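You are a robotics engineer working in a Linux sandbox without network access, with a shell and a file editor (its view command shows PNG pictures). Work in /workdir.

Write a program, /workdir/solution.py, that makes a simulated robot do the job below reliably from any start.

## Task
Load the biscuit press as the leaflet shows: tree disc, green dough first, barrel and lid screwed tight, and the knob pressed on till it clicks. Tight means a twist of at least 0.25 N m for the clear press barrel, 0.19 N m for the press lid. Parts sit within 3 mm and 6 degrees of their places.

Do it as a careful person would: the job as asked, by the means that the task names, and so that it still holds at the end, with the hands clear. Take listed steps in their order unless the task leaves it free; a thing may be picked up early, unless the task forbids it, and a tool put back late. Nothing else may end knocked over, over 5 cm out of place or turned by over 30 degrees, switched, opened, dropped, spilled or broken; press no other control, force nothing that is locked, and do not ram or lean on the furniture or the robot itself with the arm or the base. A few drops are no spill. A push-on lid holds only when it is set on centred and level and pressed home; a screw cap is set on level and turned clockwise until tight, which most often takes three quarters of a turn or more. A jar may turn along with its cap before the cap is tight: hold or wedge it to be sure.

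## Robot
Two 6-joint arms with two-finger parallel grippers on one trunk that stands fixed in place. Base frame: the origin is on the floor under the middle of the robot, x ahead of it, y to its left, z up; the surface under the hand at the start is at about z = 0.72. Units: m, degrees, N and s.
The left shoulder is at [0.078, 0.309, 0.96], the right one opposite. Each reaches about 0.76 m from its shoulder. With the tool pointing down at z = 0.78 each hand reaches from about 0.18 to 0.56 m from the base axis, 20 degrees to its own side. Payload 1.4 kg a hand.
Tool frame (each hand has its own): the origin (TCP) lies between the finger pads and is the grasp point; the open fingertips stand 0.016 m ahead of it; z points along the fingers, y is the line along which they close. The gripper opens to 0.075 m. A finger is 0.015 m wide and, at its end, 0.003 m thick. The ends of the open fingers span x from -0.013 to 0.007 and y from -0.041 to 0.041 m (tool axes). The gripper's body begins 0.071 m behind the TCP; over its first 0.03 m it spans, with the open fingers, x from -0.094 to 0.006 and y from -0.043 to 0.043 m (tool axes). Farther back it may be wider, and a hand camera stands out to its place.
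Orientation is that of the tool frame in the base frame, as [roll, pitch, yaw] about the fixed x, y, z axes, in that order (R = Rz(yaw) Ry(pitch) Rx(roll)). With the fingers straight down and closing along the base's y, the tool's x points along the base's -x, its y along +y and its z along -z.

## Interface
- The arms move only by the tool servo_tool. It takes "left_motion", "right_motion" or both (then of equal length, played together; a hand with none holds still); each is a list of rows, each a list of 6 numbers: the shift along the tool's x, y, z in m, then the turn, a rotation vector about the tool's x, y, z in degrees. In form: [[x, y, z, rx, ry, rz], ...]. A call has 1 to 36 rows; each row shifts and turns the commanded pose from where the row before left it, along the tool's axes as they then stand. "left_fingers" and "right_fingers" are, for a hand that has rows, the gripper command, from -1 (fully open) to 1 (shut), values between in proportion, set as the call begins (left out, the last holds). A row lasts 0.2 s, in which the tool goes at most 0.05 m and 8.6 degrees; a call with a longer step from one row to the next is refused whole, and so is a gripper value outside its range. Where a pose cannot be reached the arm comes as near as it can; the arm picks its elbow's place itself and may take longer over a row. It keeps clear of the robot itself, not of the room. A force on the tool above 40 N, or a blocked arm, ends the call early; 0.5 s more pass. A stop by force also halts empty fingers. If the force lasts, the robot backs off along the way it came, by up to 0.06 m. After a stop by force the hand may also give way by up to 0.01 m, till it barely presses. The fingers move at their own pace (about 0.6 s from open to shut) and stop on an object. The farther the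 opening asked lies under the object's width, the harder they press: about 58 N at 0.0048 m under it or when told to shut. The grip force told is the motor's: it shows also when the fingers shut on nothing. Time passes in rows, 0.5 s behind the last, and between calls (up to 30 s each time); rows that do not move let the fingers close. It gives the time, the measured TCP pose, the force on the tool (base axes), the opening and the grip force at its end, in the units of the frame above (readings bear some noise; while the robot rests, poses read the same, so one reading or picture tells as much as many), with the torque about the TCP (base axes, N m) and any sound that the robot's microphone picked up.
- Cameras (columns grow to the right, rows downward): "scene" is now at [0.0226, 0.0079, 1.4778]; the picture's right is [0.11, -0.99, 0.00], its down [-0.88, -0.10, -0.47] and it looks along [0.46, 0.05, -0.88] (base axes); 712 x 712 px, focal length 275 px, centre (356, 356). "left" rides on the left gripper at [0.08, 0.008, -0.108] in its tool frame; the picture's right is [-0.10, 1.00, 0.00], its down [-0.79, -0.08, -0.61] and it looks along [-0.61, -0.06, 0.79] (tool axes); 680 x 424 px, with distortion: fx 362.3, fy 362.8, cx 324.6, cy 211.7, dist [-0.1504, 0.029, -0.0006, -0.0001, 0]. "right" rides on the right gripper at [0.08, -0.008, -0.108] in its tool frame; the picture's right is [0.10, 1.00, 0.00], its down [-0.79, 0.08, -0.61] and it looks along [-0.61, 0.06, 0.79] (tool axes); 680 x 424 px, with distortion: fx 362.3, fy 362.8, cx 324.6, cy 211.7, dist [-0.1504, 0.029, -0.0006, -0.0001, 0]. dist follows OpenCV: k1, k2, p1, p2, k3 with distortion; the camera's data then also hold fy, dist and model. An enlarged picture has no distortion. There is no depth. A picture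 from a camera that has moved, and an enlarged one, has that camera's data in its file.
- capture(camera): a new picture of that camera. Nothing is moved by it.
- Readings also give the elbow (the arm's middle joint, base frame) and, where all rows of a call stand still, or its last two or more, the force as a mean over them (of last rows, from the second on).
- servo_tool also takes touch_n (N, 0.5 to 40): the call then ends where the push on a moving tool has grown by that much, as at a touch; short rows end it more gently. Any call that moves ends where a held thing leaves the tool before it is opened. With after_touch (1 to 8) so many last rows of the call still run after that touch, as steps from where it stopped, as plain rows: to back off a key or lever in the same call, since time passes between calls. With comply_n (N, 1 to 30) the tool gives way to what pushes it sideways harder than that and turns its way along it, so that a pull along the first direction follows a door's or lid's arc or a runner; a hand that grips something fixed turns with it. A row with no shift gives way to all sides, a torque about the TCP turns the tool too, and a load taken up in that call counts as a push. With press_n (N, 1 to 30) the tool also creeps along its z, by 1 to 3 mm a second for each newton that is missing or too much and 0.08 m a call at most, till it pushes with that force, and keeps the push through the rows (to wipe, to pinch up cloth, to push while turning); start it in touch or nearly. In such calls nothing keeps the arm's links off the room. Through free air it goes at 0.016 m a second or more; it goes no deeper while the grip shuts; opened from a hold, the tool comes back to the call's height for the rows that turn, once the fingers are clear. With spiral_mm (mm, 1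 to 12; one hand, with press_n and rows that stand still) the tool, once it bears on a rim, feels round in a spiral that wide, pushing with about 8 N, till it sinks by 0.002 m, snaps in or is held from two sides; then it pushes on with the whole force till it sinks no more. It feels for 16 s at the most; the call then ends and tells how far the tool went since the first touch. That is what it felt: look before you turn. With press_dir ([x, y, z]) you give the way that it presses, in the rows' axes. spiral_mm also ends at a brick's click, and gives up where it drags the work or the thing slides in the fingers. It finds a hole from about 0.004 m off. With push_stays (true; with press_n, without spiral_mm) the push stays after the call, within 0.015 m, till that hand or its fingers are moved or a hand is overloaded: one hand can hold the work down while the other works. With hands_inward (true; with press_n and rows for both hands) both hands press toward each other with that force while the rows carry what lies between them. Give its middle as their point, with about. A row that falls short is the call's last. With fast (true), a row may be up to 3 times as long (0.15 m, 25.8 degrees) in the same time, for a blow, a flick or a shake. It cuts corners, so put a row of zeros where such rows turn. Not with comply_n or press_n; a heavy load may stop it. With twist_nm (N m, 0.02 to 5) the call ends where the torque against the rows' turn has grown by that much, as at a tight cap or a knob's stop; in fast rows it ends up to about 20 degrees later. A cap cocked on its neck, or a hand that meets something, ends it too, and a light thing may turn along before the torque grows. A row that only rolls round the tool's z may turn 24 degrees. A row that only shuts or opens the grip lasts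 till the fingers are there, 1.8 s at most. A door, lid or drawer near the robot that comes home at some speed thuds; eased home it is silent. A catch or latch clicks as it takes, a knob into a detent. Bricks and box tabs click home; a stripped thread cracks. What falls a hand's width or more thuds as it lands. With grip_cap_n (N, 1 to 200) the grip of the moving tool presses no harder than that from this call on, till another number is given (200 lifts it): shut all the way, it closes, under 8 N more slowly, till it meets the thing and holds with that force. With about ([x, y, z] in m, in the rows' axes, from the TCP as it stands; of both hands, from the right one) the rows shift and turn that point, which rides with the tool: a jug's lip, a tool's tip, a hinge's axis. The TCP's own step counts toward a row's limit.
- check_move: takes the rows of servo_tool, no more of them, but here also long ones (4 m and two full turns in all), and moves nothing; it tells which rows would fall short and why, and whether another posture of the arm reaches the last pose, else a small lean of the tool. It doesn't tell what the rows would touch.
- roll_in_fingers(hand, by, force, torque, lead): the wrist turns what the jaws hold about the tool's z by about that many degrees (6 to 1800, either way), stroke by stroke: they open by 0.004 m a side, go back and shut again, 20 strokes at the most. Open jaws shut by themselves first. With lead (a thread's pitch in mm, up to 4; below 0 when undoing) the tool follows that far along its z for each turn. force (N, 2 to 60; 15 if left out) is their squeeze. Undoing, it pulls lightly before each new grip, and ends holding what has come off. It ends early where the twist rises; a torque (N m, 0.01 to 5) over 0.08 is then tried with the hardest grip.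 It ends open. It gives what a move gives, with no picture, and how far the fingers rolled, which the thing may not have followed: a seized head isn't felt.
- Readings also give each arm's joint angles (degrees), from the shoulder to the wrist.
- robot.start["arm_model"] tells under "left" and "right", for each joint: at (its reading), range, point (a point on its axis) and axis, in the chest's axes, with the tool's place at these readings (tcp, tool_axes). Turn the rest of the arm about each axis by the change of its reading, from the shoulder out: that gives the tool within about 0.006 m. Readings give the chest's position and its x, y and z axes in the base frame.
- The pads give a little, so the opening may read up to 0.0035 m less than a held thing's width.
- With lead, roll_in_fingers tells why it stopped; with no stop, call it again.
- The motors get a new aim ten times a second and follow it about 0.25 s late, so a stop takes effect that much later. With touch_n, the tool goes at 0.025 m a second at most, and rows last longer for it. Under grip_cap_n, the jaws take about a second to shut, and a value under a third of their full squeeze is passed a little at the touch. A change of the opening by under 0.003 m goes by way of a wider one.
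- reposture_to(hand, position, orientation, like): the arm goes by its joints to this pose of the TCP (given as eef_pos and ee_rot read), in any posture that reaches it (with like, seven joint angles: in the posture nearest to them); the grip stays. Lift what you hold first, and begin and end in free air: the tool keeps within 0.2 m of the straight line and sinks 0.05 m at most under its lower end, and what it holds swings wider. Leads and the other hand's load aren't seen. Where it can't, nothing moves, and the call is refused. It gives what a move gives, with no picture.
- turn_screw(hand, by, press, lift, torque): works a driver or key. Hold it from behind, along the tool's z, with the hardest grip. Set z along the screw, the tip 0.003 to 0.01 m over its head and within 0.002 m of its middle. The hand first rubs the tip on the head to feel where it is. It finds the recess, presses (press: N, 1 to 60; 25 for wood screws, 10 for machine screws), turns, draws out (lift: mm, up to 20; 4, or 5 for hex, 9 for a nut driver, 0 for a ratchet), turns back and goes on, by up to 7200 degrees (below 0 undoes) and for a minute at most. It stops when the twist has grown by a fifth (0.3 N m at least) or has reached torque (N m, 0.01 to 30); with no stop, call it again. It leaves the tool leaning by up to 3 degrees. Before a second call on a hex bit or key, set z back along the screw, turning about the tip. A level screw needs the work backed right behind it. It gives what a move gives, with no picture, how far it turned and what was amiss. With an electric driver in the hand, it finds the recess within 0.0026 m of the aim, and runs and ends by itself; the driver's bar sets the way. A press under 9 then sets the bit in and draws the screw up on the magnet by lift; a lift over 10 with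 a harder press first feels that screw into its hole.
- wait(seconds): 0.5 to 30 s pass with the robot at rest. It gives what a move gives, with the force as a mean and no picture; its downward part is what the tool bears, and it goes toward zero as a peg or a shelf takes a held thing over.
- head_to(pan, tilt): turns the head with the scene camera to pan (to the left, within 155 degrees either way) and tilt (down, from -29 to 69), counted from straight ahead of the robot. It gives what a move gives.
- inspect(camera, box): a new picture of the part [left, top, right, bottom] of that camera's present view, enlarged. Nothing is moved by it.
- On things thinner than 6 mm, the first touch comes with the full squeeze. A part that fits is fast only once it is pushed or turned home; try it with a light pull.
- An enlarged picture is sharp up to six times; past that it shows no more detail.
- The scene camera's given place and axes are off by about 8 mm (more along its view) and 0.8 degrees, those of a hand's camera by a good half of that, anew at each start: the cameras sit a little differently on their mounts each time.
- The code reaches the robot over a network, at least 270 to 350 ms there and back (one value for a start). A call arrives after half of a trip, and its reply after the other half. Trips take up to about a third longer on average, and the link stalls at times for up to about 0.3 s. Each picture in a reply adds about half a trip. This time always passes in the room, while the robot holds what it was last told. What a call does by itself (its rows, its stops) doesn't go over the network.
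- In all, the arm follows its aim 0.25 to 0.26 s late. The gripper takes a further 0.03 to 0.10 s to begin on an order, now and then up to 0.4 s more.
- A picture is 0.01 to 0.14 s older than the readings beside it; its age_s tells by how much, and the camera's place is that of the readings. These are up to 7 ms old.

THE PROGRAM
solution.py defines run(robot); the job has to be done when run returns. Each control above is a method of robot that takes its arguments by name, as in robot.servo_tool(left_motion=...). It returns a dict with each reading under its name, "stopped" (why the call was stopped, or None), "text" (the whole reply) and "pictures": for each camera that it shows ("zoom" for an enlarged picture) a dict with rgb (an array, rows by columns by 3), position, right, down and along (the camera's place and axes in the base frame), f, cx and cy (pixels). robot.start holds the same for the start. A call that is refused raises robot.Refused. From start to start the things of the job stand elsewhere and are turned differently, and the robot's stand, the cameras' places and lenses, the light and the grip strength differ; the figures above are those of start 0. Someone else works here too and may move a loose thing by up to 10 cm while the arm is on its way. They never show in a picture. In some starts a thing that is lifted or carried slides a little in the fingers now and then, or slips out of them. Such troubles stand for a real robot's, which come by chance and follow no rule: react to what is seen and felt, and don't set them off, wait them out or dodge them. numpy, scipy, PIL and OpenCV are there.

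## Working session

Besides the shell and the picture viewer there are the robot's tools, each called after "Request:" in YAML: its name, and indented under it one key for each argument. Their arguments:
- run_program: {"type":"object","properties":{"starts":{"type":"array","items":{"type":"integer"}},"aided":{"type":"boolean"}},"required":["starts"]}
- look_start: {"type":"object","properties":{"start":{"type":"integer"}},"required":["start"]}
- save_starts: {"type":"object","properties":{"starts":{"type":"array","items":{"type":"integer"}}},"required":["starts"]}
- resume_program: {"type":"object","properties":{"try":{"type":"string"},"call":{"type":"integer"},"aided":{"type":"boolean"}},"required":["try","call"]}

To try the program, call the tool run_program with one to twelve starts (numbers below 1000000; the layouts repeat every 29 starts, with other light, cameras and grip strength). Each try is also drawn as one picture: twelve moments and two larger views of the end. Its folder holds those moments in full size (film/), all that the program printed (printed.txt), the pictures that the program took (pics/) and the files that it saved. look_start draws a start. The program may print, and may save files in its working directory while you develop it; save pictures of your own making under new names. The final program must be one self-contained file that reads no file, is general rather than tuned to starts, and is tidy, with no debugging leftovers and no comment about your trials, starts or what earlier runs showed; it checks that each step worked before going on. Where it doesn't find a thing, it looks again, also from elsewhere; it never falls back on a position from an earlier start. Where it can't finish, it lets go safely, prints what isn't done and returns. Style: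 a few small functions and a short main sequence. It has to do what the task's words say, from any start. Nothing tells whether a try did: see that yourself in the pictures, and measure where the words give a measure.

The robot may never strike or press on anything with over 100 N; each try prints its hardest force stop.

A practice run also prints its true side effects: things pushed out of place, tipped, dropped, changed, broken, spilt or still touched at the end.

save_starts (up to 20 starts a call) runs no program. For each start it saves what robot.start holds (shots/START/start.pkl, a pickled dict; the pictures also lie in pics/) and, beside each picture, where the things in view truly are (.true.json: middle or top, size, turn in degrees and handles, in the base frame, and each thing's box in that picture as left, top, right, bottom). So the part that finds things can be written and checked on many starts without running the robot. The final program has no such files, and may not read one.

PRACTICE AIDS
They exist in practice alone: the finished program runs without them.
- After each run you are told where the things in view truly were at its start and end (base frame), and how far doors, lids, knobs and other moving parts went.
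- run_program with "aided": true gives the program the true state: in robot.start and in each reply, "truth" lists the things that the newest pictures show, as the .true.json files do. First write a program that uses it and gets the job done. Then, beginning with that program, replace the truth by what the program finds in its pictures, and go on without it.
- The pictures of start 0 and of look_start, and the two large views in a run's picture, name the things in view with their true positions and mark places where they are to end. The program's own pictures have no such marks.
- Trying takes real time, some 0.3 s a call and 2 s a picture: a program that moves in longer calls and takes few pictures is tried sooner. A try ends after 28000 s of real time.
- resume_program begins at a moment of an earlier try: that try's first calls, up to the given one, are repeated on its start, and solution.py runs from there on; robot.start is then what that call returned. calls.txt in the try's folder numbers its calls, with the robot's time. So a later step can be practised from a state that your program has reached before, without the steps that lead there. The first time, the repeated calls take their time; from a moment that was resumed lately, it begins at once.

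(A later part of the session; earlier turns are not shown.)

```bash
cd /workdir && cat src/4_hand.py src/5_plan.py
```

```text
# ---------------------------------------------------------------- an arm

WIDEST = 0.075
JOINT_RANGES = np.array([(-148, 62), (-88, 118), (30, 165), (-88, 88), (8, 172), (-118, 118)])
FRICTION = np.array([0.3, 0.75, 0.55, 0.4, 0.35, 0.35])  # degrees by which friction lets a joint trail its aim
STIFFNESS = np.radians([80, 80, 80, 10, 10, 10])         # N m per degree
MISREAD = np.array([0.2, 0.2, 0.2, 3.0, 3.0, 3.0])       # degrees by which a joint's reading may be off
FINGER_EDGES = [((7, 2.75, 14.5), (7, 7.5, -12)), ((7, 7.5, -12), (7.2, 14.8, -30)), ((5, 0.26, 16), (-6, 0.26, 16)),
                ((6.5, 0.8, 15.5), (6.5, 1.7, 15.5)), ((-6, 0.26, 16), (-30.5, 0.68, -15))]   # mm, y from the pad


def forward(sign, q):
    """The tool pose of the left (sign 1) or right arm; the joints' axes; the TCP's way per radian of each."""
    axes = [(0, 0, -sign), (0, 1, 0), (0, 1, 0), (0, 1, 0), (0, 0, sign), (-sign, 0, 0)]
    links = [(0.02, 0, 0), (0, 0, 0.264), (0.245, 0, 0.06), (0.074, 0, 0), (0, 0, 0), (0.1663, 0, -0.044)]
    p, R, hinges = np.array([0.06, 0.3 * sign, 0.96]), np.eye(3), []
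    for axis, link, degrees in zip(np.array(axes), links, q - [0, 0, 90, 0, 90, 0]):
        hinges.append((p, R @ axis))
        R = R @ turn(axis * degrees)
        p = p + R @ link
    places, axes = np.array(hinges).transpose(1, 0, 2)
    return (p, R @ turn([0, 90, 0])), axes, np.cross(axes, p - places)


def joints(sign, p, R):
    """The joint angles for one or many tool poses; NaN when out of reach."""
    wrist = p - R @ [0.044, 0, 0.1663] - [0.06, 0.3 * sign, 0.96]
    swivel = np.arctan2(wrist[..., 1], wrist[..., 0])
    local = Rotation.from_rotvec(-swivel[..., None] * UP) * Rotation.from_matrix(R @ turn([0, -90, 0]))
    pitch, yaw, roll = local.as_euler("YZX").T
    x, z = norm(wrist[..., :2]) - 0.02 - 0.074 * np.cos(pitch), wrist[..., 2] + 0.074 * np.sin(pitch)
    upper, lower = 0.264, np.hypot(0.245, 0.06)
    with np.errstate(invalid="ignore"):
        bend = np.arccos((x * x + z * z - upper ** 2 - lower ** 2) / (2 * upper * lower))
    shoulder = np.arctan2(x, z) - np.arctan2(lower * np.sin(bend), upper + lower * np.cos(bend))
    elbow = bend + np.arctan2(0.06, 0.245)
    return np.degrees([-sign * swivel, shoulder, elbow, pitch - shoulder - elbow + np.pi / 2,
                       sign * yaw + np.pi / 2, -sign * roll]).T


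def fit_fingers(view, width):
    """The camera's pose in the tool frame, from how it sees the fingers, and the share of their edges that fits."""
    ends = np.array(FINGER_EDGES) * MM + [0, width / 2, 0]
    start, end = np.concatenate([ends, ends * [1, -1, 1]]).transpose(1, 0, 2)
    points = np.concatenate([start + (end - start) * share for share in np.linspace(0.05, 0.95, 12)])
    normals = unit(np.cross(np.tile(end - start, (12, 1)), points - view.eye))
    contour = points, normals, np.full(len(points), OUTLINE)
    shifts = grid([0.012, 0.014, 0.024], [MM, MM, 2 * MM]) @ view.R.T
    view.eye = view.eye - shifts[agreement(view, contour, shifts, None, 2.5).argmax()]
    for reach in (7, 5, 3, 2, 2):
        shift, twist, match = snap(view, contour, view.eye, reach, (0.02, 0.2), np.zeros(3))
        view.eye, view.R = view.eye - shift, turn(-twist) @ view.R
    return (view.eye, view.R), match


class Hand:
    """An arm with its gripper and camera. Its angles are the readings plus offsets that the camera finds."""

    def __init__(self, robot, side):
        self.robot, self.side, self.sign = robot, side, 1 if side == "left" else -1
        self.reply, self.lens = robot.start, robot.capture(camera=side)["pictures"][side]
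        self.offsets, self.doubt, self.trail = np.zeros(6), np.diag(MISREAD ** 2), FRICTION
        self.aim, self.held, self.drift, self.unsure = self.angles, None, np.zeros(3), 0.03
        (p, R), (eye, axes) = self.reading, camera_pose(self.lens)
        self.bound, self.failed = [], []   # the orientation it last set out for, and those that led to trouble
        self.mount, self.mount_match = ((eye - p) @ R, R.T @ axes), 0.0

    def read(self, name):
        return np.array(self.reply[f"{self.side}_{name}"])

    @property
    def reading(self):
        return self.read("eef_pos"), Rotation.from_euler("xyz", self.read("ee_rot"), degrees=True).as_matrix()

    @property
    def angles(self):
        return joints(self.sign, *self.reading) + self.offsets

    @property
    def pose(self):
        return self.pose_at(self.angles)

    @property
    def width(self):
        return float(self.read("gripper_width"))

    @property
    def load(self):
        return self.held.carried(self.pose)

    def pose_at(self, q):
        return forward(self.sign, q)[0]

    def leeway(self, q):
        """The degrees left to the nearest joint limit."""
        low, high = JOINT_RANGES.T + self.offsets
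        return np.nan_to_num(np.minimum(q - low, high - q).min(-1), nan=-90)

    def outward(self, point):
        return flat(point - [0.06, 0.3 * self.sign, 0])

    def line(self, start, end, step):
        return [joints(self.sign, *pose) for pose in between(start, end, step)]

    def follow(self, path, width=None):
        """Leads the aim through a list of joint angles."""
        if not np.isfinite(path).all():
            raise Trouble("a pose is out of reach")
        poses = [self.pose_at(self.aim - self.offsets)]
        for q in path:
            poses += between(poses[-1], self.pose_at(q - self.offsets), 0.048, 8.4)
        rows = [np.r_[(b[0] - a[0]) @ a[1], turn_of(a[1].T @ b[1])].round(7).tolist() for a, b in zip(poses, poses[1:])]
        fingers = {} if width is None else {self.side + "_fingers": max(1 - 2 * float(width) / WIDEST, -1.0)}
        for k in range(0, len(rows), 36):
            motion = {self.side + "_motion": rows[k:k + 36]}
            verdict = self.robot.check_move(**motion)["text"] if len(rows) > 2 else ""
            if any(float(m) > 0.015 or float(d) > 5 for m, d in re.findall(r"by ([\d.]+) m and ([\d.]+) deg", verdict)):
                raise Trouble("a pose is out of reach")
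            self.reply = self.robot.servo_tool(**motion, **fingers)
            if self.reply["stopped"]:
                self.aim = self.angles
                raise Trouble(f"the {self.side} arm was stopped")
            self.aim = joints(self.sign, *poses[:k + 37][-1]) + self.offsets
        if self.held and width is None and not self.grips(self.held.shape):
            raise Trouble(f"the {self.held.shape.name} has slipped")

    def fingers(self, width):
        self.follow([self.aim], width)

    def solve(self, pose):
        q = joints(self.sign, *pose)
        if self.leeway(q) < -4:
            raise Trouble("a pose is out of reach")
        return q

    def go(self, pose, step=0.02, push=0.0):
        """Moves the aim in a line. With push, it ends so that the soft joints bear down with that many N."""
        q = self.solve(pose)
        q = q - push * forward(self.sign, q)[2][:, 2] / STIFFNESS
        self.follow(self.line(self.pose_at(self.aim), self.pose_at(q), step))

    def nudge(self, pose, step=0.008, free=True):
        """A straight move that leads each joint, from the outset, by as much as its friction makes it trail."""
        before, gap, q = self.angles, self.aim - self.angles, self.solve(pose)
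        way = np.clip((q - before) / (0.7 * FRICTION), -1, 1)
        lead = np.clip(gap + way * np.maximum(self.trail - np.sign(way) * gap, 0), -1.3 * self.trail, 1.3 * self.trail)
        start = before + 0.2 * gap + 0.8 * lead
        self.follow([start, *self.line(self.pose_at(start), self.pose_at(q + lead), step)])
        if free:
            self.learn(np.sign(way) * ((self.angles - before) * way > 0.25))

    def learn(self, way):
        """After a free move in which the joints last turned that way: corrects what is known of aim and friction."""
        gap = np.clip(self.aim - self.angles, -2 * self.trail, 2 * self.trail)
        surplus = way * gap - abs(way) * self.trail
        self.aim = self.angles + gap - 0.25 * way * surplus
        self.trail = np.clip(self.trail + 0.1 * surplus, 0.5 * FRICTION, 2 * FRICTION)

    def settle(self, pose, within, tries, point=(0, 0, 0), step=0.008):
        """Nudges till a point of the tool frame is within so many mm (x, y, z) of where the pose puts it."""
        for _ in range(tries):
            p, R = self.pose
            if norm((pose[0] - p + (pose[1] - R) @ point) / within) < MM and norm(turn_of(R.T @ pose[1])) < 1.5:
                break
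            self.nudge(pose, step)

    def zoom(self, points, margin):
        """An enlarged picture of points that are given in the tool frame."""
        v, lens = (points - self.mount[0]) @ self.mount[1], self.lens
        depth, size = np.maximum(v[:, 2:], 0.05), np.array(lens["rgb"].shape[1::-1])
        xy = np.concatenate([(v[:, :2] + k * margin) / depth for k in (-1, 1)])
        uv = xy * (1 + lens["dist"][0] * np.minimum(norm(xy)[:, None] ** 2, 1)) * lens["f"] + [lens["cx"], lens["cy"]]
        low, high = np.clip([uv.min(0), uv.max(0)], 0, size)
        half = size / 2 * max(*((high - low) / size), 0.17)
        middle = np.clip((low + high) / 2, half, size - half)
        box = [int(x) for x in (*(middle - half), *(middle + half))]
        return self.robot.inspect(camera=self.side, box=box)["pictures"]["zoom"]

    def look(self, bodies, margin):
        (p, R), camera = self.pose, chain(self.pose, self.mount)
        points = np.concatenate([body.contour(camera[0], 8 * MM)[0] for body in bodies])
        return View(self.zoom((points - p) @ R, margin), camera, (p, R, self.width))

    def calibrate(self):
        """Finds where the camera truly sits, unless that is known already."""
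        if self.mount_match < 0.8:
            view = View(self.zoom(np.zeros((1, 3)), 0.042), self.mount)
            self.mount, self.mount_match = max(fit_fingers(view, self.width), (self.mount, self.mount_match),
                                               key=lambda fitted: fitted[1])

    def own(self, body):
        """A body that the head has seen, where this hand expects it."""
        return body._replace(base=body.base + self.drift)

    def level(self, seen, blur):
        """Learns the offsets from an upright body whose tilt was measured to `blur` degrees; returns it as now seen."""
        pose, axes, _ = forward(self.sign, self.angles)
        H, P = axes[:, :2].T, self.doubt + np.diag((0.08 * MISREAD) ** 2)
        tilt, weight = turn_of(swing(seen.axis, UP))[:2], np.linalg.inv(H @ P @ H.T + np.eye(2) * blur ** 2)
        gain = P @ H.T @ weight * (seen.match > 0.55) / max(tilt @ weight @ tilt / 16, 1)
        self.offsets, self.aim, self.doubt = self.offsets + gain @ tilt, self.aim + gain @ tilt, P - gain @ H @ P
        return seen.seen_from(pose).carried(self.pose)

    def compare(self, seen, known):
        """Learns the drift from a body that hand and head have both seen, unless it has been moved in between."""
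        change, limit = seen.middle - self.own(known).middle, 0.028 + self.unsure
        if norm(change) > limit:
            self.drift = self.drift + unit(change) * 0.008
            raise Trouble(f"the {seen.shape.name} is not where it was")
        self.drift, self.unsure = self.drift + change, 0.0

    def grips(self, shape):
        return abs(self.width + 2 * MM - FITS[shape].width) < 4 * MM


# ---------------------------------------------------------------- planning

PAD = np.array([0.001, 0.0, 0.012])   # the point between the pads through which a gripped part's axis runs
#                      fingertips' height on the part, its width there, its seat in the press, its height as it enters
Fit = namedtuple("Fit", "tips width seat mouth")
ROBOT = np.array([(-10, 0, 0.86, 10.16), (0.06, 0.3, 1, 0.05), (0.06, -0.3, 1, 0.05)])   # its base as posts
INLAND = 0.36   # from this x on, what falls stays well on the table
THREADS = {BARREL: 0.0045, LID: 0.0045}
LEANS = {BARREL: 15, PLUNGER: 30}
FITS = {shape: Fit(*np.array(mm) * MM) for shape, mm in {
    FOOT: (13, 57, 0, 0), DISC: (-4, 47, 13.5, 25.8), BARREL: (74, 48, 16.7, 25.8), GREEN_ROLL: (20, 37, 16, 114.3),
    CREAM_ROLL: (20, 37, 50, 114.3), PLUNGER: (48, 12, 84, 114.3), LID: (3.5, 56, 105.2, 177.6),
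    KNOB: (8, 38, 165.5, 177.6)}.items()}


def opening(shape):
    return min(FITS[shape].width + 0.03, WIDEST)


def hand_hull(width):
    """Balls (x, y, z, radius) in the tool frame that stand for the fingers, gripper, wrist and camera."""
    levels = [(16, -6, 4.5, -3), (3, -16, 4, 1), (-10, -27, 6, 2), (-35, -46, 14, 4), (-64, -70, 26, 6)]
    fingers = [(x, side * (width / MM / 2 + y), z, r) for z, back, y, r in levels
               for x in np.linspace(back, 7, 3) for side in (-1, 1)]
    boxes = [((-44, 0, -85), (45, 45, 12), 10), ((-44, 0, -150), (12, 12, 35), 24), ((88, 0, -120), (9, 16, 9), 19),
             ((35, 0, -135), (25, 1, 1), 15)]
    balls = [np.c_[grid(half, half) + middle, np.full(27, r)] for middle, half, r in boxes]
    return np.concatenate([fingers, *balls]) * MM


def balls_of(body):
    heights = np.linspace(0, body.shape.height, 2 + int(body.shape.height / 0.025))
    return np.array([(*body.at(z), body.shape.radius_at(z)) for z in heights])


def posts_of(body):
    """Upright cylinders (x, y, top, radius) that cover a body."""
    posts = balls_of(body)
    posts[:, 2] += posts[:, 3] * norm(flat(body.axis))
    posts[:-1, 2] = np.maximum(posts[:-1, 2], posts[1:, 2])
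    return posts


def clearance(p, R, hull, posts):
    """For each tool pose: how far the hull stays from the posts, and how far above the table."""
    points = p[:, None] + hull[:, :3] @ R.transpose(0, 2, 1)
    beside = np.hypot(points[..., :1] - posts[:, 0], points[..., 1:2] - posts[:, 1]) - posts[:, 3]
    apart = np.maximum(beside, points[..., 2:] - posts[:, 2]).min(2, initial=1.0)
    return (apart - hull[:, 3]).min(1), (points[..., 2] - hull[:, 3]).min(1) - TABLE


def gripped(shape, lean):
    """A part in the tool frame, gripped with the tool leaning against its axis."""
    axis = UP @ facing(0, lean)
    corner = 0.0065 * abs(axis[0]) + 0.004 * abs(axis[2])
    height = min(FITS[shape].tips + corner, shape.height - 0.003 - corner if abs(lean) > 70 else 1)
    return Body(shape, PAD - axis * height, axis)


def pose_for(held, place, R):
    """The tool pose nearest to orientation R that brings a held part to a place."""
    R = swing(R @ held.axis, place.axis) @ R
    return place.base - R @ held.base, R


def lookout(hand, p, R, sight):
    """Draws tool positions back till the camera has the point `sight` well in its picture."""
    eye, along = p + R @ hand.mount[0], R @ hand.mount[1][:, 2]
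    ahead, steepest = unit(flat(along)), np.minimum(np.arcsin(-along[..., 2]) + np.radians(21), 1.5)
    short = (eye - sight)[..., 2] / np.tan(steepest) - ((sight - eye) * ahead).sum(-1)
    return p - ahead * np.clip(short, 0, 0.16)[..., None]


def approach(hand, held, place, rise, sight, posts, aside=0.0):
    """The best side from which to come down on a place: its score, and the pose from which to look first.

    A part in the hand would hide the sight, so that pose may lie aside."""
    R = turn(np.arange(0, 360, 10)[:, None] * place.axis) @ swing(held.axis, place.axis)
    p = place.base - R @ held.base
    first = lookout(hand, p + UP * (rise + 0.015 + (0 if aside else 2.5 * hand.unsure)), R, sight) + R[..., 1] * aside
    stops = [p, p + UP * rise / 2, p + UP * rise, (p + UP * rise + first) / 2, first]
    q = np.array([joints(hand.sign, stop + hand.drift, R) for stop in stops])
    score, free, bent = np.full(len(R), -np.inf), hand.leeway(q).min(0), q[..., 2].min(0)
    ok, hull = (free > 2) & (bent > 40), hand_hull(opening(held.shape))
    if ok.any():
        apart, above = np.min([clearance(stop[ok], R[ok], hull, posts) for stop in stops], 0)
        for stop in stops[3:] if aside else []:
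            apart = np.minimum(apart, clearance(stop[ok], R[ok], balls_of(held), posts)[0])
        room = np.minimum(apart, 6 * above) / MM
        ease = np.minimum(free, 20) + np.minimum(bent, 60) - abs(q[0, :, 5]) / 10 - abs(q[0, :, 4] - 90) / 5
        ease -= 400 * np.maximum(INLAND - first[:, 0], 0) if aside else 0
        ease -= 150 * abs(R[:, 2, 1]) + sum(16 * (norm(turn_of(R @ failed.T)) < 30) for failed in hand.failed)
        score[ok] = np.where(room < 6, room - 30, np.minimum(room, 12) + (np.minimum(room, 30) + ease[ok]) / 4)
    return score.max(), (first[score.argmax()] + hand.drift, R[score.argmax()])


def delivery(hand, held, place, posts):
    """The approach for a part that is held."""
    return max((approach(hand, held, place, 0.015, np.r_[place.base[:2], TABLE], posts, aside) for aside in (-0.06, 0.06)),
               key=lambda option: option[0])


def raised(hand, pose, height):
    """Joint angles for the pose lifted to at least that height, and drawn in or out as far as the reach asks."""
    p = np.r_[pose[0][:2], max(pose[0][2], height)]
    q = joints(hand.sign, p - np.outer(sorted(np.arange(-0.1, 0.3, 0.01), key=abs), unit(hand.outward(p))), pose[1])
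    return q[np.minimum(hand.leeway(q), 1).argmax()]


def travel(hand, pose, posts, width=None):
    """Goes up, across and down to a pose, as low as the things on the table allow."""
    hand.bound = [pose[1]]
    hull, ways = np.concatenate([hand_hull(WIDEST)] + ([balls_of(hand.held)] if hand.held else [])), []
    tall = posts[:, 2] > TABLE + 0.25
    for height in np.arange(TABLE + 0.05, TABLE + 0.37, 0.02):
        ends = np.array([raised(hand, hand.pose, height), raised(hand, pose, height)])
        if hand.leeway(ends).min() > -2:
            across = np.linspace(*ends, 2 + int(np.ptp(ends, axis=0).max() / (4 if hand.held else 5)))
            p, R = map(np.array, zip(*[hand.pose_at(q) for q in across]))
            room = min(np.min(clearance(p - hand.drift, R, hull, posts[~tall])), 0.03)
            ways.append((room + min(clearance(p - hand.drift, R, hull, posts[tall])[0].min(), 0.005), across))
    if not ways:
        raise Trouble("no way leads there")
    across = max(ways, key=lambda way: way[0])[1]
    hand.follow([*hand.line(hand.pose, hand.pose_at(across[0]), 0.025), *across], width)
    hand.learn(np.sign(across[-1] - across[0]) * (abs(across[-1] - across[0]) > 2))
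    hand.settle(pose, (8, 8, 8), 1, step=0.02)
```

```bash
cd /workdir && cat src/6_bench.py
```

```text
# ---------------------------------------------------------------- the table

CELLS = np.mgrid[18:75:8, -64:65:8, :1].reshape(3, -1).T * 0.01 + UP * TABLE
PLAN = (np.mgrid[10:100, -70:71, :1] * 0.01).reshape(3, 90, 141).transpose(1, 2, 0) + UP * TABLE   # a point per cm
TILTS = {DISC: [26], BARREL: [90], GREEN_ROLL: [22, 90], CREAM_ROLL: [22, 90], PLUNGER: [100], LID: [180, 90],
         KNOB: [180, 64]}   # how a part that has fallen may come to rest
WEIGHTS = {BARREL: (1.6, 0.8, 0, 0), PLUNGER: (0.97, 0.48, 0.48, -1), CREAM_ROLL: (0.55, 1.1, 0, 0)}   # for proof()


def panorama(robot, pan):
    """An enlarged view of the table from the head."""
    robot.head_to(pan=pan, tilt=60)
    lens = robot.start["pictures"]["scene"]
    side, middle, top = int(0.8 * lens["f"]), int(lens["cx"]), int(lens["cy"] - 0.42 * lens["f"])
    left, right = (robot.inspect(camera="scene", box=[x, top, x + side, top + side])["pictures"]["zoom"]
                   for x in (middle - side, middle))
    exposure = np.median((left["rgb"][:, -4:].mean(1) + 1) / (right["rgb"][:, :4].mean(1) + 1), 0)
    return View({**left, "rgb": np.hstack([left["rgb"], right["rgb"] * exposure])}, camera_pose(left))


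def resting(shape, axis=UP, floor=0.0):
    """The part with that axis, resting on a floor with its middle over the origin."""
    r, z = shape.section.T
    drop = ((shape.height / 2 - z) * axis[2] + r * norm(flat(axis))).max()
    return centred(shape, UP * (floor + drop), axis)


def stances(shape):
    """The ways in which a part may rest, in groups, the likeliest first."""
    yield [resting(shape, floor=0.02 if shape in (DISC, STAR, HEART) else 0)]
    for tilt in TILTS.get(shape, []):
        count = int(np.ceil(150 * shape.height * np.sin(np.radians(tilt)) + 6 * (tilt < 170)))
        yield [resting(shape, turn(UP * 360 * k / count) @ turn([0, tilt, 0]) @ UP) for k in range(count)]


def proof(view, body):
    """How surely a body is seen; 1 or more is sure. The press must show its red foot, the plunger no colour."""
    if isinstance(body.shape, Stack):
        red = search(view, body._replace(shape=FOOT), grid([3 * MM, 3 * MM, 0], [MM, MM, 1]), 1.5 * MM).match
        return (red > 0.06) * body.match / (0.43 if len(body.shape.rings) else 0.57)
    points, normals, kinds = body.contour(view.eye, 1.5 * MM)
    sectors = heading((normals @ view.R).T) // 45
    every, *each = [agreement(view, (points[some], normals[some], kinds[some]), np.zeros((1, 3)), None, 0.5)[0]
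                    for some in [slice(None)] + [sectors == k for k in set(sectors)]]
    inside = sample(view.rgb, view.pixels(points - 2 * MM * normals)[None])[0][kinds == OUTLINE] + 1
    signs = body.match, np.mean(each), every, np.mean(1 - inside.min(1) / inside.max(1))
    return np.dot(WEIGHTS.get(body.shape, (0.5, 1, 0, 0)), signs) + 0.03 * (body.axis[2] > 0.98)


def mistaken(view, body):
    """Whether a green part is more like the other one: the disc has a hole in its middle, the roll has none."""
    core = view.pixels(body.middle + grid([3 * MM, 3 * MM, 0], [MM, MM, 1]))
    return body.shape.colour is GREEN and (sample(view.coloured(GREEN), core[None]).mean() > 0.7) == (body.shape is DISC)


def spot(view, groups, cells, taken, vain):
    """The part, resting like one of the models in the cells, with its proof as match.

    It is not where other bodies have taken the place, and less likely behind them or where a hand has looked in vain."""
    found = [groups[0][0]]
    for models in groups:
        for body in scan(view, models, cells):
            axis = body.axis if angle(body.axis, UP) > 12 else UP
            middle = view.toward(body.middle, TABLE + models[0].middle[2])
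            if norm(middle - body.middle) < 0.05 and all(norm(flat(middle - other.middle)) > 0.03 for other in taken):
                doubts = [other.hides(view.eye, middle[None])[0] for other in taken]
                doubts += [other.shape is body.shape and norm(middle - other.middle) < 0.02 for other in vain]
                doubts += [abs(angle(body.axis, UP) - angle(models[0].axis, UP)) > 15]
                sure = proof(view, body) - 0.2 * any(doubts) - 0.5 * mistaken(view, body)
                found.append(centred(body.shape, middle, axis, sure))
    return best(found)


def likeliest(view, body):
    """The body, or the same part resting there in another way if that is seen more surely."""
    groups = stances(body.shape) if body.shape.colour and body.shape in TILTS and body.match < 0.9 else []
    rivals = [rival for models in groups for rival in scan(view, models, [body.middle - models[0].middle])]
    return max([body, *rivals], key=lambda rival: proof(view, rival) + rival.match + 0.05 * (rival is body))


class Bench:
    """The robot, where the loose parts are, and which parts are in the press."""

    def __init__(self, robot):
        self.robot, self.hands = robot, [Hand(robot, side) for side in ("left", "right")]
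        self.parts, self.vain = {}, []                # loose parts as the head sees them; those no hand found there
        self.loaded, self.needed = {FOOT: 0.0}, FOOT  # the heights of the parts in the press; the next one
        self.fixed, self.room = ROBOT, None           # other obstacles; how far the table is bare around each point

    def stack(self, *more):
        """The loaded parts, and more as they would sit if just put in."""
        return Stack(list({**{shape: FITS[shape].seat + THREADS.get(shape, 0) for shape in more}, **self.loaded}.items()))

    @property
    def press(self):
        return self.parts[FOOT]._replace(shape=self.stack())

    @property
    def holder(self):
        return next((hand for hand in self.hands if hand.held), None)

    def by_reach(self, shape):
        return sorted(self.hands, key=lambda hand: norm(hand.outward(self.parts[shape].base)))

    def bodies(self, *without):
        return [body._replace(shape=self.stack(self.needed)) if shape is FOOT else body
                for shape, body in self.parts.items() if shape not in without]

    def posts(self, *without):
        return np.concatenate([self.fixed] + [posts_of(body) for body in self.bodies(*without)])

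    def park(self, hand):
        """Takes a hand out of the head's view; what it holds stays low and above the table."""
        pose = np.array([0.31, 0.51 * hand.sign, 0.97]), facing(40 * hand.sign, 10)
        if hand.held and not hand.grips(hand.held.shape):
            self.parts[hand.held.shape], hand.held = Body(hand.held.shape, flat(hand.load.middle) + UP * TABLE), None
        if hand.held:
            p = np.array([0.4, 0.38 * hand.sign, TABLE + 0.14 + FITS[hand.held.shape].tips])
            pose = hand.pose_at(raised(hand, (p, swing(hand.outward(hand.pose[0]), hand.outward(p)) @ hand.pose[1]), 0))
        elif hand.read("grasp_force") > 5:
            hand.fingers(hand.width + 0.015)
        if norm(hand.pose[0] - pose[0]) > 0.04:
            travel(hand, pose, self.posts(), None if hand.held else WIDEST)
        if hand.width > WIDEST - 2 * MM:
            hand.calibrate()
        hand.bound = []

    def views(self):
        """Views of the table: from the head, then from each hand."""
        for pan in (0, 30, -30):
            yield panorama(self.robot, pan)
        for hand in self.hands:
            for x, y, yaw in () if hand.held else ((0.3, 0.2, -10), (0.45, 0.35, -70)):
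                pose = np.array([x, y * hand.sign, 0.98]), facing(yaw * hand.sign)
                travel(hand, hand.pose_at(raised(hand, pose, 0)), self.posts())
                eye, R = chain(hand.pose, hand.mount)
                view = View(hand.zoom(np.zeros((1, 3)), 0.2), (eye - hand.drift, R))
                self.park(hand)
                yield view

    def note(self, view, shape):
        """Finds a part in the view: where it was, near there, or anywhere; tells whether it did."""
        groups, tries = list(stances(shape)), []
        if shape is FOOT:
            groups = [[Body(stack, np.zeros(3))] for stack in (self.stack(), self.stack(self.needed))]
        if shape in self.parts:
            old = self.parts[shape]
            place, model = flat(old.middle) + UP * TABLE, groups[0] if old.axis[2] > 0.98 else [resting(shape, old.axis)]
            tries = [([model], [place], 1), (groups, place + grid([0.08, 0.08, 0], [0.08, 0.08, 1]), 0.92)]
        taken = [self.press if body.shape is FOOT else body for body in self.parts.values() if body.match]
        for some, cells, least in tries + [([models], CELLS, 1) for models in groups]:
            body = spot(view, some, cells, taken, self.vain)
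            if body.match > (1 if shape is FOOT else least):
                self.parts[shape] = body._replace(shape=shape)
                return True
        return False

    def chart(self, view):
        """Maps the room on the table. Red that is no part is on the leaflet, which the hands must keep clear of."""
        uv, known = view.pixels(PLAN), False
        for *point, radius in np.concatenate([balls_of(body) for body in self.bodies()]):
            known |= norm(uv - view.pixels(point)) * view.pitch(point) < 1.3 * radius + 0.01
        bare = known | (sample(view.bare(), uv) > 0.5)
        self.room = cv2.distanceTransform(np.uint8(bare), cv2.DIST_L2, 5) * 0.01
        red = view.coloured(REDDISH) * (view.rgb[..., 0] > 0.6 * np.median(view.rgb))
        red = ~known & (sample(cv2.blur(red, (9, 9)), uv) > 0.3)
        front = PLAN[red & (red.cumsum(0) == 1)]
        self.fixed = np.concatenate([ROBOT, np.c_[front + UP * 0.27, np.full(len(front), 0.02)]])

    def survey(self, needed):
        """Takes the hands out of the way and finds the loose things, looking on till the foot and the needed one are seen."""
        self.needed = needed
        for hand in self.hands:
            self.park(hand)
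        self.parts = {shape: body._replace(match=0.0) for shape, body in self.parts.items()}
        gone = list(self.loaded)[1:] + [hand.held.shape for hand in self.hands if hand.held]
        missing, first = [shape for shape in (*FITS, STAR, HEART) if shape not in gone], None
        for view in self.views():
            missing, first = [shape for shape in missing if not self.note(view, shape)], first or view
            if FOOT not in missing and needed not in missing:
                break
        if FOOT in missing:
            raise Trouble("the press foot is not found")
        if needed in missing:
            self.parts.pop(needed, None)
        self.chart(first)

    def merit(self, shape, hand):
        """For each point of the plan, how well a part would stand there: with room around it, and handy to reach."""
        hands = self.hands if shape is FOOT or norm(hand.outward(self.press.base)) > 0.47 else [hand]
        posts, x, y = self.posts(shape), PLAN[..., 0], abs(PLAN[..., 1])
        room = (norm(PLAN[..., None, :2] - posts[:, :2]) - posts[:, 3]).min(2)
        far = abs(np.array([norm(hand.outward(PLAN)) for hand in hands]) - 0.35)
        apart = np.minimum(room, 0.08) + np.minimum(room, 0.13) / 3
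        bare = 9 * np.minimum(self.room, shape.radius + 0.025) + np.minimum(self.room, 0.09) / 3
        effort = np.maximum(far.max(0), 0.04) / 3 + np.maximum(far.min(0), 0.06) * 2 + y / 50 + np.maximum(y, 0.4)
        return apart + bare - effort + 2 * np.minimum(x, 0.33) + 0.4 * np.minimum(x, INLAND + 0.02)

    def free_spots(self, shape, hand):
        """Up to five places, well apart, where a part may be put; the best first."""
        merit, spots = self.merit(shape, hand), []
        least = merit.max() - 0.15
        while len(spots) < 5 and merit.max() > least:
            spots.append(PLAN.reshape(-1, 3)[merit.argmax()])
            merit -= norm(PLAN - spots[-1]) < 0.1
        return spots

    def handy(self):
        """Whether the press stands about as well as it can."""
        merit = self.merit(FOOT, None).ravel()
        return merit[norm(PLAN - self.press.base).argmin()] > merit.max() - 0.025
```

```bash
cd /workdir && cat src/7_job.py
```

```text
# ---------------------------------------------------------------- picking up and setting down

Grip = namedtuple("Grip", "score hand held pose")


def find(view, guess, spread, others=()):
    body = seek(view, guess, spread, others)
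    if not body.seen:
        raise Trouble(f"the {body.shape.name} is not seen where it should be")
    return body


def rise(part):
    """How far above its grip the fingers are clear of a part."""
    upright = part.shape.height - FITS[part.shape].tips + 0.018
    return upright if part.axis[2] > 0.8 else part.shape.radius + 0.025


def leans(goal):
    if goal.axis[2] < 0.5:
        return [sign * lean for lean in range(45, 176, 10) for sign in (-1, 1)]
    return range(0, LEANS.get(goal.shape, 45) + 1, 5) if goal.base[2] > TABLE + 0.015 else range(-65, 66, 5)


def best_grip(bench, hands, goals):
    """The hand, grip and first viewpoint that suit both the part's place and one of its goals."""
    part, options = bench.parts[goals[0].shape], []
    on_press = norm(flat(goals[0].base - bench.press.base)) < MM
    posts, around = bench.posts(part.shape), bench.posts(part.shape, FOOT if on_press else None)
    for hand in hands:
        for lean in leans(goals[0]):
            held = gripped(part.shape, lean)
            pick, pose = approach(hand, held, part, rise(part), part.base, posts)
            put = max(delivery(hand, held, goal, around)[0] for goal in goals) if pick > 0 else pick
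            options.append(Grip(min(pick, put) + (pick + put) / 4 - min(abs(lean - 15), 60) / 8, hand, held, pose))
    return max(options, key=lambda grip: grip.score)


def check_load(hand, view, others=()):
    """Measures anew how the part sits in the fingers."""
    hand.held = find(view, hand.load, 0.02, others).seen_from(hand.pose)


def come_to_part(bench, grip):
    """Goes to where the hand sees the part, and returns the part as that hand sees it."""
    hand, known = grip.hand, bench.parts[grip.held.shape]
    travel(hand, grip.pose, bench.posts(), opening(known.shape))
    view = hand.look([hand.own(known)], 0.03 + hand.unsure)
    bench.vain.append(known)
    part = find(view, likeliest(view, seek(view, hand.own(known), 0.03 + hand.unsure)), 0.01)
    bench.vain.pop()
    if angle(part.axis, UP) < 10:
        part = hand.level(part, 1.0)
    hand.compare(part, known)
    bench.parts[known.shape] = centred(part.shape, known.middle, part.axis, part.match)
    if angle(part.axis, known.axis) > 30:
        raise Trouble(f"the {part.shape.name} lies another way")
    return part


def fetch(bench, grip, goals):
    """Picks a part up."""
    shape, hand, part = grip.held.shape, grip.hand, come_to_part(bench, grip)
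    grip = best_grip(bench, [hand], goals)
    if grip.score < 0:
        raise Trouble(f"there is no room to grip the {shape.name}")
    p, R = pose_for(grip.held, part, grip.pose[1])
    travel(hand, (p + UP * rise(part), R), bench.posts(shape))
    part = find(hand.look([part], 0.012), part, 0.02)
    p, R = pose_for(grip.held, part, R)
    hand.settle((p + UP * rise(part), R), (6, 6, 20), 2, PAD)
    hand.settle((p, R), (2.5, 2.5, 1.5), 6, PAD)
    hand.fingers(0)
    if not hand.grips(shape):
        raise Trouble(f"the fingers missed the {shape.name}")
    part = part.seen_from(hand.pose)
    hand.held = Body(shape, part.base * [1, 0, 1], unit(part.axis * [1, 0, 1]))
    del bench.parts[shape]


def let_go(hand):
    hand.go(hand.pose)
    hand.fingers(WIDEST)
    if hand.grips(hand.held.shape):
        hand.fingers(0)
        raise Trouble("the fingers have no room to open")
    hand.held = None


def stands(bench, hand, part):
    """Upright goals on free spots. A part that stands already needs no choice of them."""
    spots = bench.free_spots(part.shape, hand)
    return [Body(part.shape, place) for place in spots[:1 if part.axis[2] > 0.8 and not hand.held else None]]


def beds(bench, hand, part, tilt=None):
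    """Goals on free spots where the part lies so that a hand can turn it on toward upright from there."""
    tilt, posts = tilt or max(TILTS[part.shape][-1], 90), bench.posts(part.shape)
    axes = [turn(UP * yaw) @ turn([0, tilt, 0]) @ UP for yaw in range(0, 360 if tilt < 180 else 1, 20)]
    goals = [resting(part.shape, axis).carried((place, np.eye(3)))
             for place in bench.free_spots(part.shape, hand) for axis in axes]
    scores = [max(approach(either, gripped(part.shape, tilt - 44), goal, rise(goal), goal.base, posts)[0]
                  for either in bench.hands) for goal in goals]
    return [goal for goal, score in zip(goals, scores) if score >= min(max(scores), 25)]


def headstands(bench, hand, part):
    return beds(bench, hand, part, 180)


def set_down(bench, hand, goals=None):
    """Sets the part that a hand holds down at one of the goals, or else on any free spot."""
    lean = angle(hand.held.axis, -UP) * (hand.held.shape in TILTS)
    goals = goals or (stands if lean < 70 else beds if lean < 150 else headstands)(bench, hand, hand.load)
    _, (_, R), goal = max(((*delivery(hand, hand.held, goal, bench.posts()), goal) for goal in goals), key=lambda o: o[0])
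    p, R = pose_for(hand.held, hand.own(goal), R)
    travel(hand, (p + UP * 0.025, R), bench.posts())
    check_load(hand, hand.look([hand.load], 0.01))
    p, R = pose_for(hand.held, hand.own(goal), R)
    hand.nudge((p - UP * 0.005, R), free=False)
    let_go(hand)
    bench.parts[goal.shape] = goal


def move(bench, shape):
    """Stands the part on a free spot, or else lays it there, or else moves what is in its way. Tells what was moved."""
    part = bench.parts[shape]
    near = [body for body in bench.bodies(shape, FOOT, DISC, STAR, HEART) if norm(body.middle - part.middle) < 0.2]
    for body in [part] + sorted(near, key=lambda body: norm(body.middle - part.middle) - body.shape.height):
        for places in [stands] if body.axis[2] > 0.8 else [stands, beds] if body.axis[2] > -0.5 else [beds, headstands]:
            goals = {hand: places(bench, hand, body) for hand in bench.hands}
            grip = max((best_grip(bench, [hand], goals[hand]) for hand in bench.hands), key=lambda grip: grip.score)
            if grip.score > 0:
                fetch(bench, grip, goals[grip.hand])
                set_down(bench, grip.hand, goals[grip.hand])
                return body.shape
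    raise Trouble(f"there is no room to grip the {shape.name}")


# ---------------------------------------------------------------- at the press

RIMS = {DISC: [], BARREL: [(25.8, 1.3, 4)], GREEN_ROLL: [(114.3, 1.6, 10)], CREAM_ROLL: [(114.3, 1.6, 10)],
        PLUNGER: [(114.3, 0.9, 8)], LID: [(169, 1.6, 6), (155, 1.0, 8), (114.3, 1.0, 4)], KNOB: [(177.6, 1.1, 4)]}
TIGHT = {BARREL: 0.25, LID: 0.19}   # N m
DRAG = 0.12                         # N m that the wrist's friction may add to a twist


def on_axis(press, shape, height):
    return Body(shape, press.at(height), press.axis)


def offset(part, press):
    """How far a part's underside is from the press's axis, and how high up the press."""
    height = (part.base - press.base) @ press.axis
    return norm(part.base - press.at(height)), height


def come_to_press(bench, hand, pose):
    """Goes to a pose from which the hand sees the whole press, and returns the press as that hand sees it."""
    travel(hand, pose, bench.posts())
    press, load = hand.own(bench.press), [hand.load] if hand.held else []
    view = hand.look([press, *load], 0.02 + hand.unsure)
    if hand.held:
        check_load(hand, view)
    foot = seek(view, press._replace(shape=FOOT), 0.035 + hand.unsure, load)
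    press = hand.level(find(view, foot._replace(shape=press.shape), 0.02, load), 0.5)
    hand.compare(press, bench.press)
    return press


def sight(hand, press):
    """Measures the held part and the press in one picture; returns the press."""
    view = hand.look([press, hand.load], 0.008)
    check_load(hand, view, [press])
    return find(view, press, 0.02, [hand.load])


def hover(hand, press, R, height, play, bias=0.0):
    """Holds the part at that height and no farther than play from the axis, or from a line that is bias beside it."""
    for _ in range(8):
        p, R = pose_for(hand.held, on_axis(press, hand.held.shape, height), R)
        hand.settle((p + bias, R), (0.8 * play / MM, 0.8 * play / MM, 2.5), 8, hand.held.base)
        press = sight(hand, press)
        if offset(hand.load, press._replace(base=press.base + bias))[0] < play:
            break
    return press


def pass_rim(hand, press, R, rim, play, depth):
    """Lowers the part past a rim by depth. Whenever it lands on the rim, the next aim is more to the other side."""
    bias = np.zeros(3)
    for _ in range(7):
        press = hover(hand, press, R, rim + 0.004, play, bias)
        p, R = pose_for(hand.held, on_axis(press, hand.held.shape, rim - depth - 0.003), R)
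        hand.nudge((p + bias, R), 0.004, free=False)
        press = sight(hand, press)
        if offset(hand.load, press)[1] < rim - depth / 2:
            return press
        bias = 0.7 * bias + 0.8 * MM * unit(flat(press.at(rim) - hand.load.base))
        hand.nudge((hand.pose[0] + UP * 0.008, hand.pose[1]))
        press = sight(hand, press)
    raise Trouble(f"the {hand.held.shape.name} does not go in")


def click(hand):
    p, R = hand.pose
    for push in (10, 20, 30):
        hand.go((p - UP * 0.008, R), 0.01, push=push)
        if "snap" in hand.reply["text"] or "click" in hand.reply["text"]:
            return
    raise Trouble("the knob does not click")


def put_in(bench, hand):
    shape = hand.held.shape
    pose = delivery(hand, hand.held, on_axis(bench.press, shape, FITS[shape].mouth), bench.posts(FOOT))[1]
    press, R = come_to_press(bench, hand, pose), pose[1]
    hand.nudge(pose_for(hand.held, on_axis(press, shape, FITS[shape].mouth + 0.018), R), 0.015)
    press = sight(hand, press)
    for rim in RIMS[shape]:
        press = pass_rim(hand, press, R, *np.array(rim) * MM)
    if shape is DISC:
        tips = (hand_hull(0)[:6, :3] - hand.held.base) @ hand.held.axis
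        press = hover(hand, press, R, FITS[DISC].mouth + 0.005 - tips.min(), MM)
    if shape is PLUNGER:
        hand.nudge(pose_for(hand.held, on_axis(press, shape, FITS[shape].seat + 0.002), R), free=False)
    if shape is KNOB:
        click(hand)
    let_go(hand)
    try:
        return check_seat(bench, hand, press, shape)
    except Trouble:
        return look_down(bench, hand, shape)


def dough_in(view, roll):
    """How clearly the colour of a roll's top shows through the barrel, from 0 to 1."""
    disc = grid([0.016, 0.016, 0], [MM, MM, 1])
    points = roll.at(roll.shape.height) + disc[norm(disc) < 0.016]
    red, green, blue = sample(view.rgb, view.pixels(points)[None])[0][view.shows(points)].sum(0) + 1
    tint = green - (red + blue) / 2 if roll.shape is GREEN_ROLL else min((red - blue) / 1.6, 3 * (red - green))
    return np.clip(8 * tint / green, 0, 1)


def check_seat(bench, hand, press, shape):
    """Measures how a part sits in the press, and books it in if it sits right; returns the press and the part."""
    press = press._replace(shape=Stack([part for part in bench.loaded.items() if part[0] is not shape]))
    low, high = FITS[shape].seat, FITS[shape].seat + THREADS.get(shape, 0)
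    view = hand.look([press, on_axis(press, shape, high)], 0.01)
    press = find(view, press, 0.02, [on_axis(press, shape, low)])
    part = on_axis(press, shape, (low + high) / 2)
    part = part._replace(match=dough_in(view, part)) if shape in ROLLS else seek(view, part, 0.012, [press])
    aside, height = offset(part, press)
    if not part.seen or aside > 2.5 * MM or angle(part.axis, press.axis) > 5 or not low - 0.003 < height < high + 0.003:
        raise Trouble(f"the {shape.name} is not seen in its place")
    bench.loaded[shape] = height
    return press, part


def look_down(bench, hand, shape):
    """Goes straight above the place of a part and checks it from there; returns the press and the part."""
    R, above = facing(heading(hand.outward(bench.press.base)) + 90), max(FITS[shape].seat, FITS[shape].mouth - 0.07) + 0.07
    pose = pose_for(gripped(shape, 0), on_axis(hand.own(bench.press), shape, above), R)
    return check_seat(bench, hand, come_to_press(bench, hand, pose), shape)


def stroke(hand, push):
    """Grips and, bearing down, turns half a turn clockwise or till the thread ends; returns the twists at its end."""
    hand.fingers(0)
    (p, R), twists = hand.pose, []
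    for degrees in range(0, 181, 30):
        pose = p, turn(-degrees * UP) @ R
        hand.go(pose, 0.015, push=push)
        twists += [twist for twist in hand.read("wrist_torque")[2:] if degrees and twist > 2 * DRAG]
        if len(twists) > 1:
            break
    hand.go(pose, 0.015)
    return twists


def tighten(bench, shape):
    """Screws the part down from above, bearing on it so that the foot stands still till the thread is tight."""
    hand, held, twists = bench.by_reach(FOOT)[0], gripped(shape, 0), []
    (press, part), R = look_down(bench, hand, shape), hand.pose[1]
    for _ in range(9):
        hand.nudge(pose_for(held, on_axis(press, shape, bench.loaded[shape] + 0.002), R), 0.015)
        press, part = check_seat(bench, hand, press, shape)
        if sum(twist > TIGHT[shape] + DRAG for twist in twists) > 1 and bench.loaded[shape] < FITS[shape].seat + MM:
            return True
        hand.settle(pose_for(held, part._replace(axis=press.axis), R), (2, 2, 2), 5)
        start = hand.pose
        twists += stroke(hand, (30 if shape is BARREL else 26) + 2 * min(len(twists), 3))
        press = press._replace(base=np.r_[press.seen_from(start).carried(hand.pose).base[:2], press.base[2]])
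        hand.held = held
        let_go(hand)
        hand.go((hand.pose[0], turn(-90 * UP) @ start[1]))
    raise Trouble(f"the {shape.name} does not get tight")


# ---------------------------------------------------------------- the job

def set_out(bench, shape):
    if bench.holder:
        moved = bench.holder.held.shape
        set_down(bench, bench.holder)
        return moved is shape
    return bench.handy() or move(bench, shape) is shape


def load(bench, shape):
    goal, hand = on_axis(bench.press, shape, FITS[shape].mouth), bench.holder
    if hand and (hand.held.shape is not shape or delivery(hand, hand.held, goal, bench.posts(FOOT))[0] < 0
                 or angle(hand.held.axis, -UP) > LEANS.get(shape, 45) + 12):
        return set_down(bench, hand)
    if not hand and shape not in bench.parts:
        return look_down(bench, bench.by_reach(FOOT)[0], shape)
    if not hand:
        grip = best_grip(bench, bench.hands, [goal])
        if grip.score < 0:
            move(bench, shape)
            return False
        fetch(bench, grip, [goal])
    return put_in(bench, bench.holder)


def persist(bench, step, shape):
    """Looks at the table and works on a step till it is done; tells whether it got done."""
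    for attempt in range(12):
        for hand in bench.hands:
            hand.failed = hand.failed + hand.bound if attempt else []
        try:
            bench.survey(shape)
            if bench.holder and attempt % 4 == 3:
                set_down(bench, bench.holder)
            elif step(bench, shape):
                return True
        except (Trouble, bench.robot.Refused) as trouble:
            print(f"{step.__name__} {shape.name}: {trouble}")
    return False


def withdraw(bench):
    """Sets down whatever is still held and takes the hands clear."""
    for hand in bench.hands:
        for action in [set_down] * bool(hand.held) + [Bench.park]:
            try:
                action(bench, hand)
            except (Trouble, bench.robot.Refused) as trouble:
                print(f"withdraw: {trouble}")


def run(robot):
    bench = Bench(robot)
    steps = [(set_out, FOOT), (load, DISC), (load, BARREL), (tighten, BARREL), (load, GREEN_ROLL), (load, CREAM_ROLL),
             (load, PLUNGER), (load, LID), (tighten, LID), (load, KNOB)]
    while steps and persist(bench, *steps[0]):
        del steps[0]
    withdraw(bench)
    print("not done: " + ", ".join(f"{step.__name__} {shape.name}" for step, shape in steps) if steps else "done")
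```

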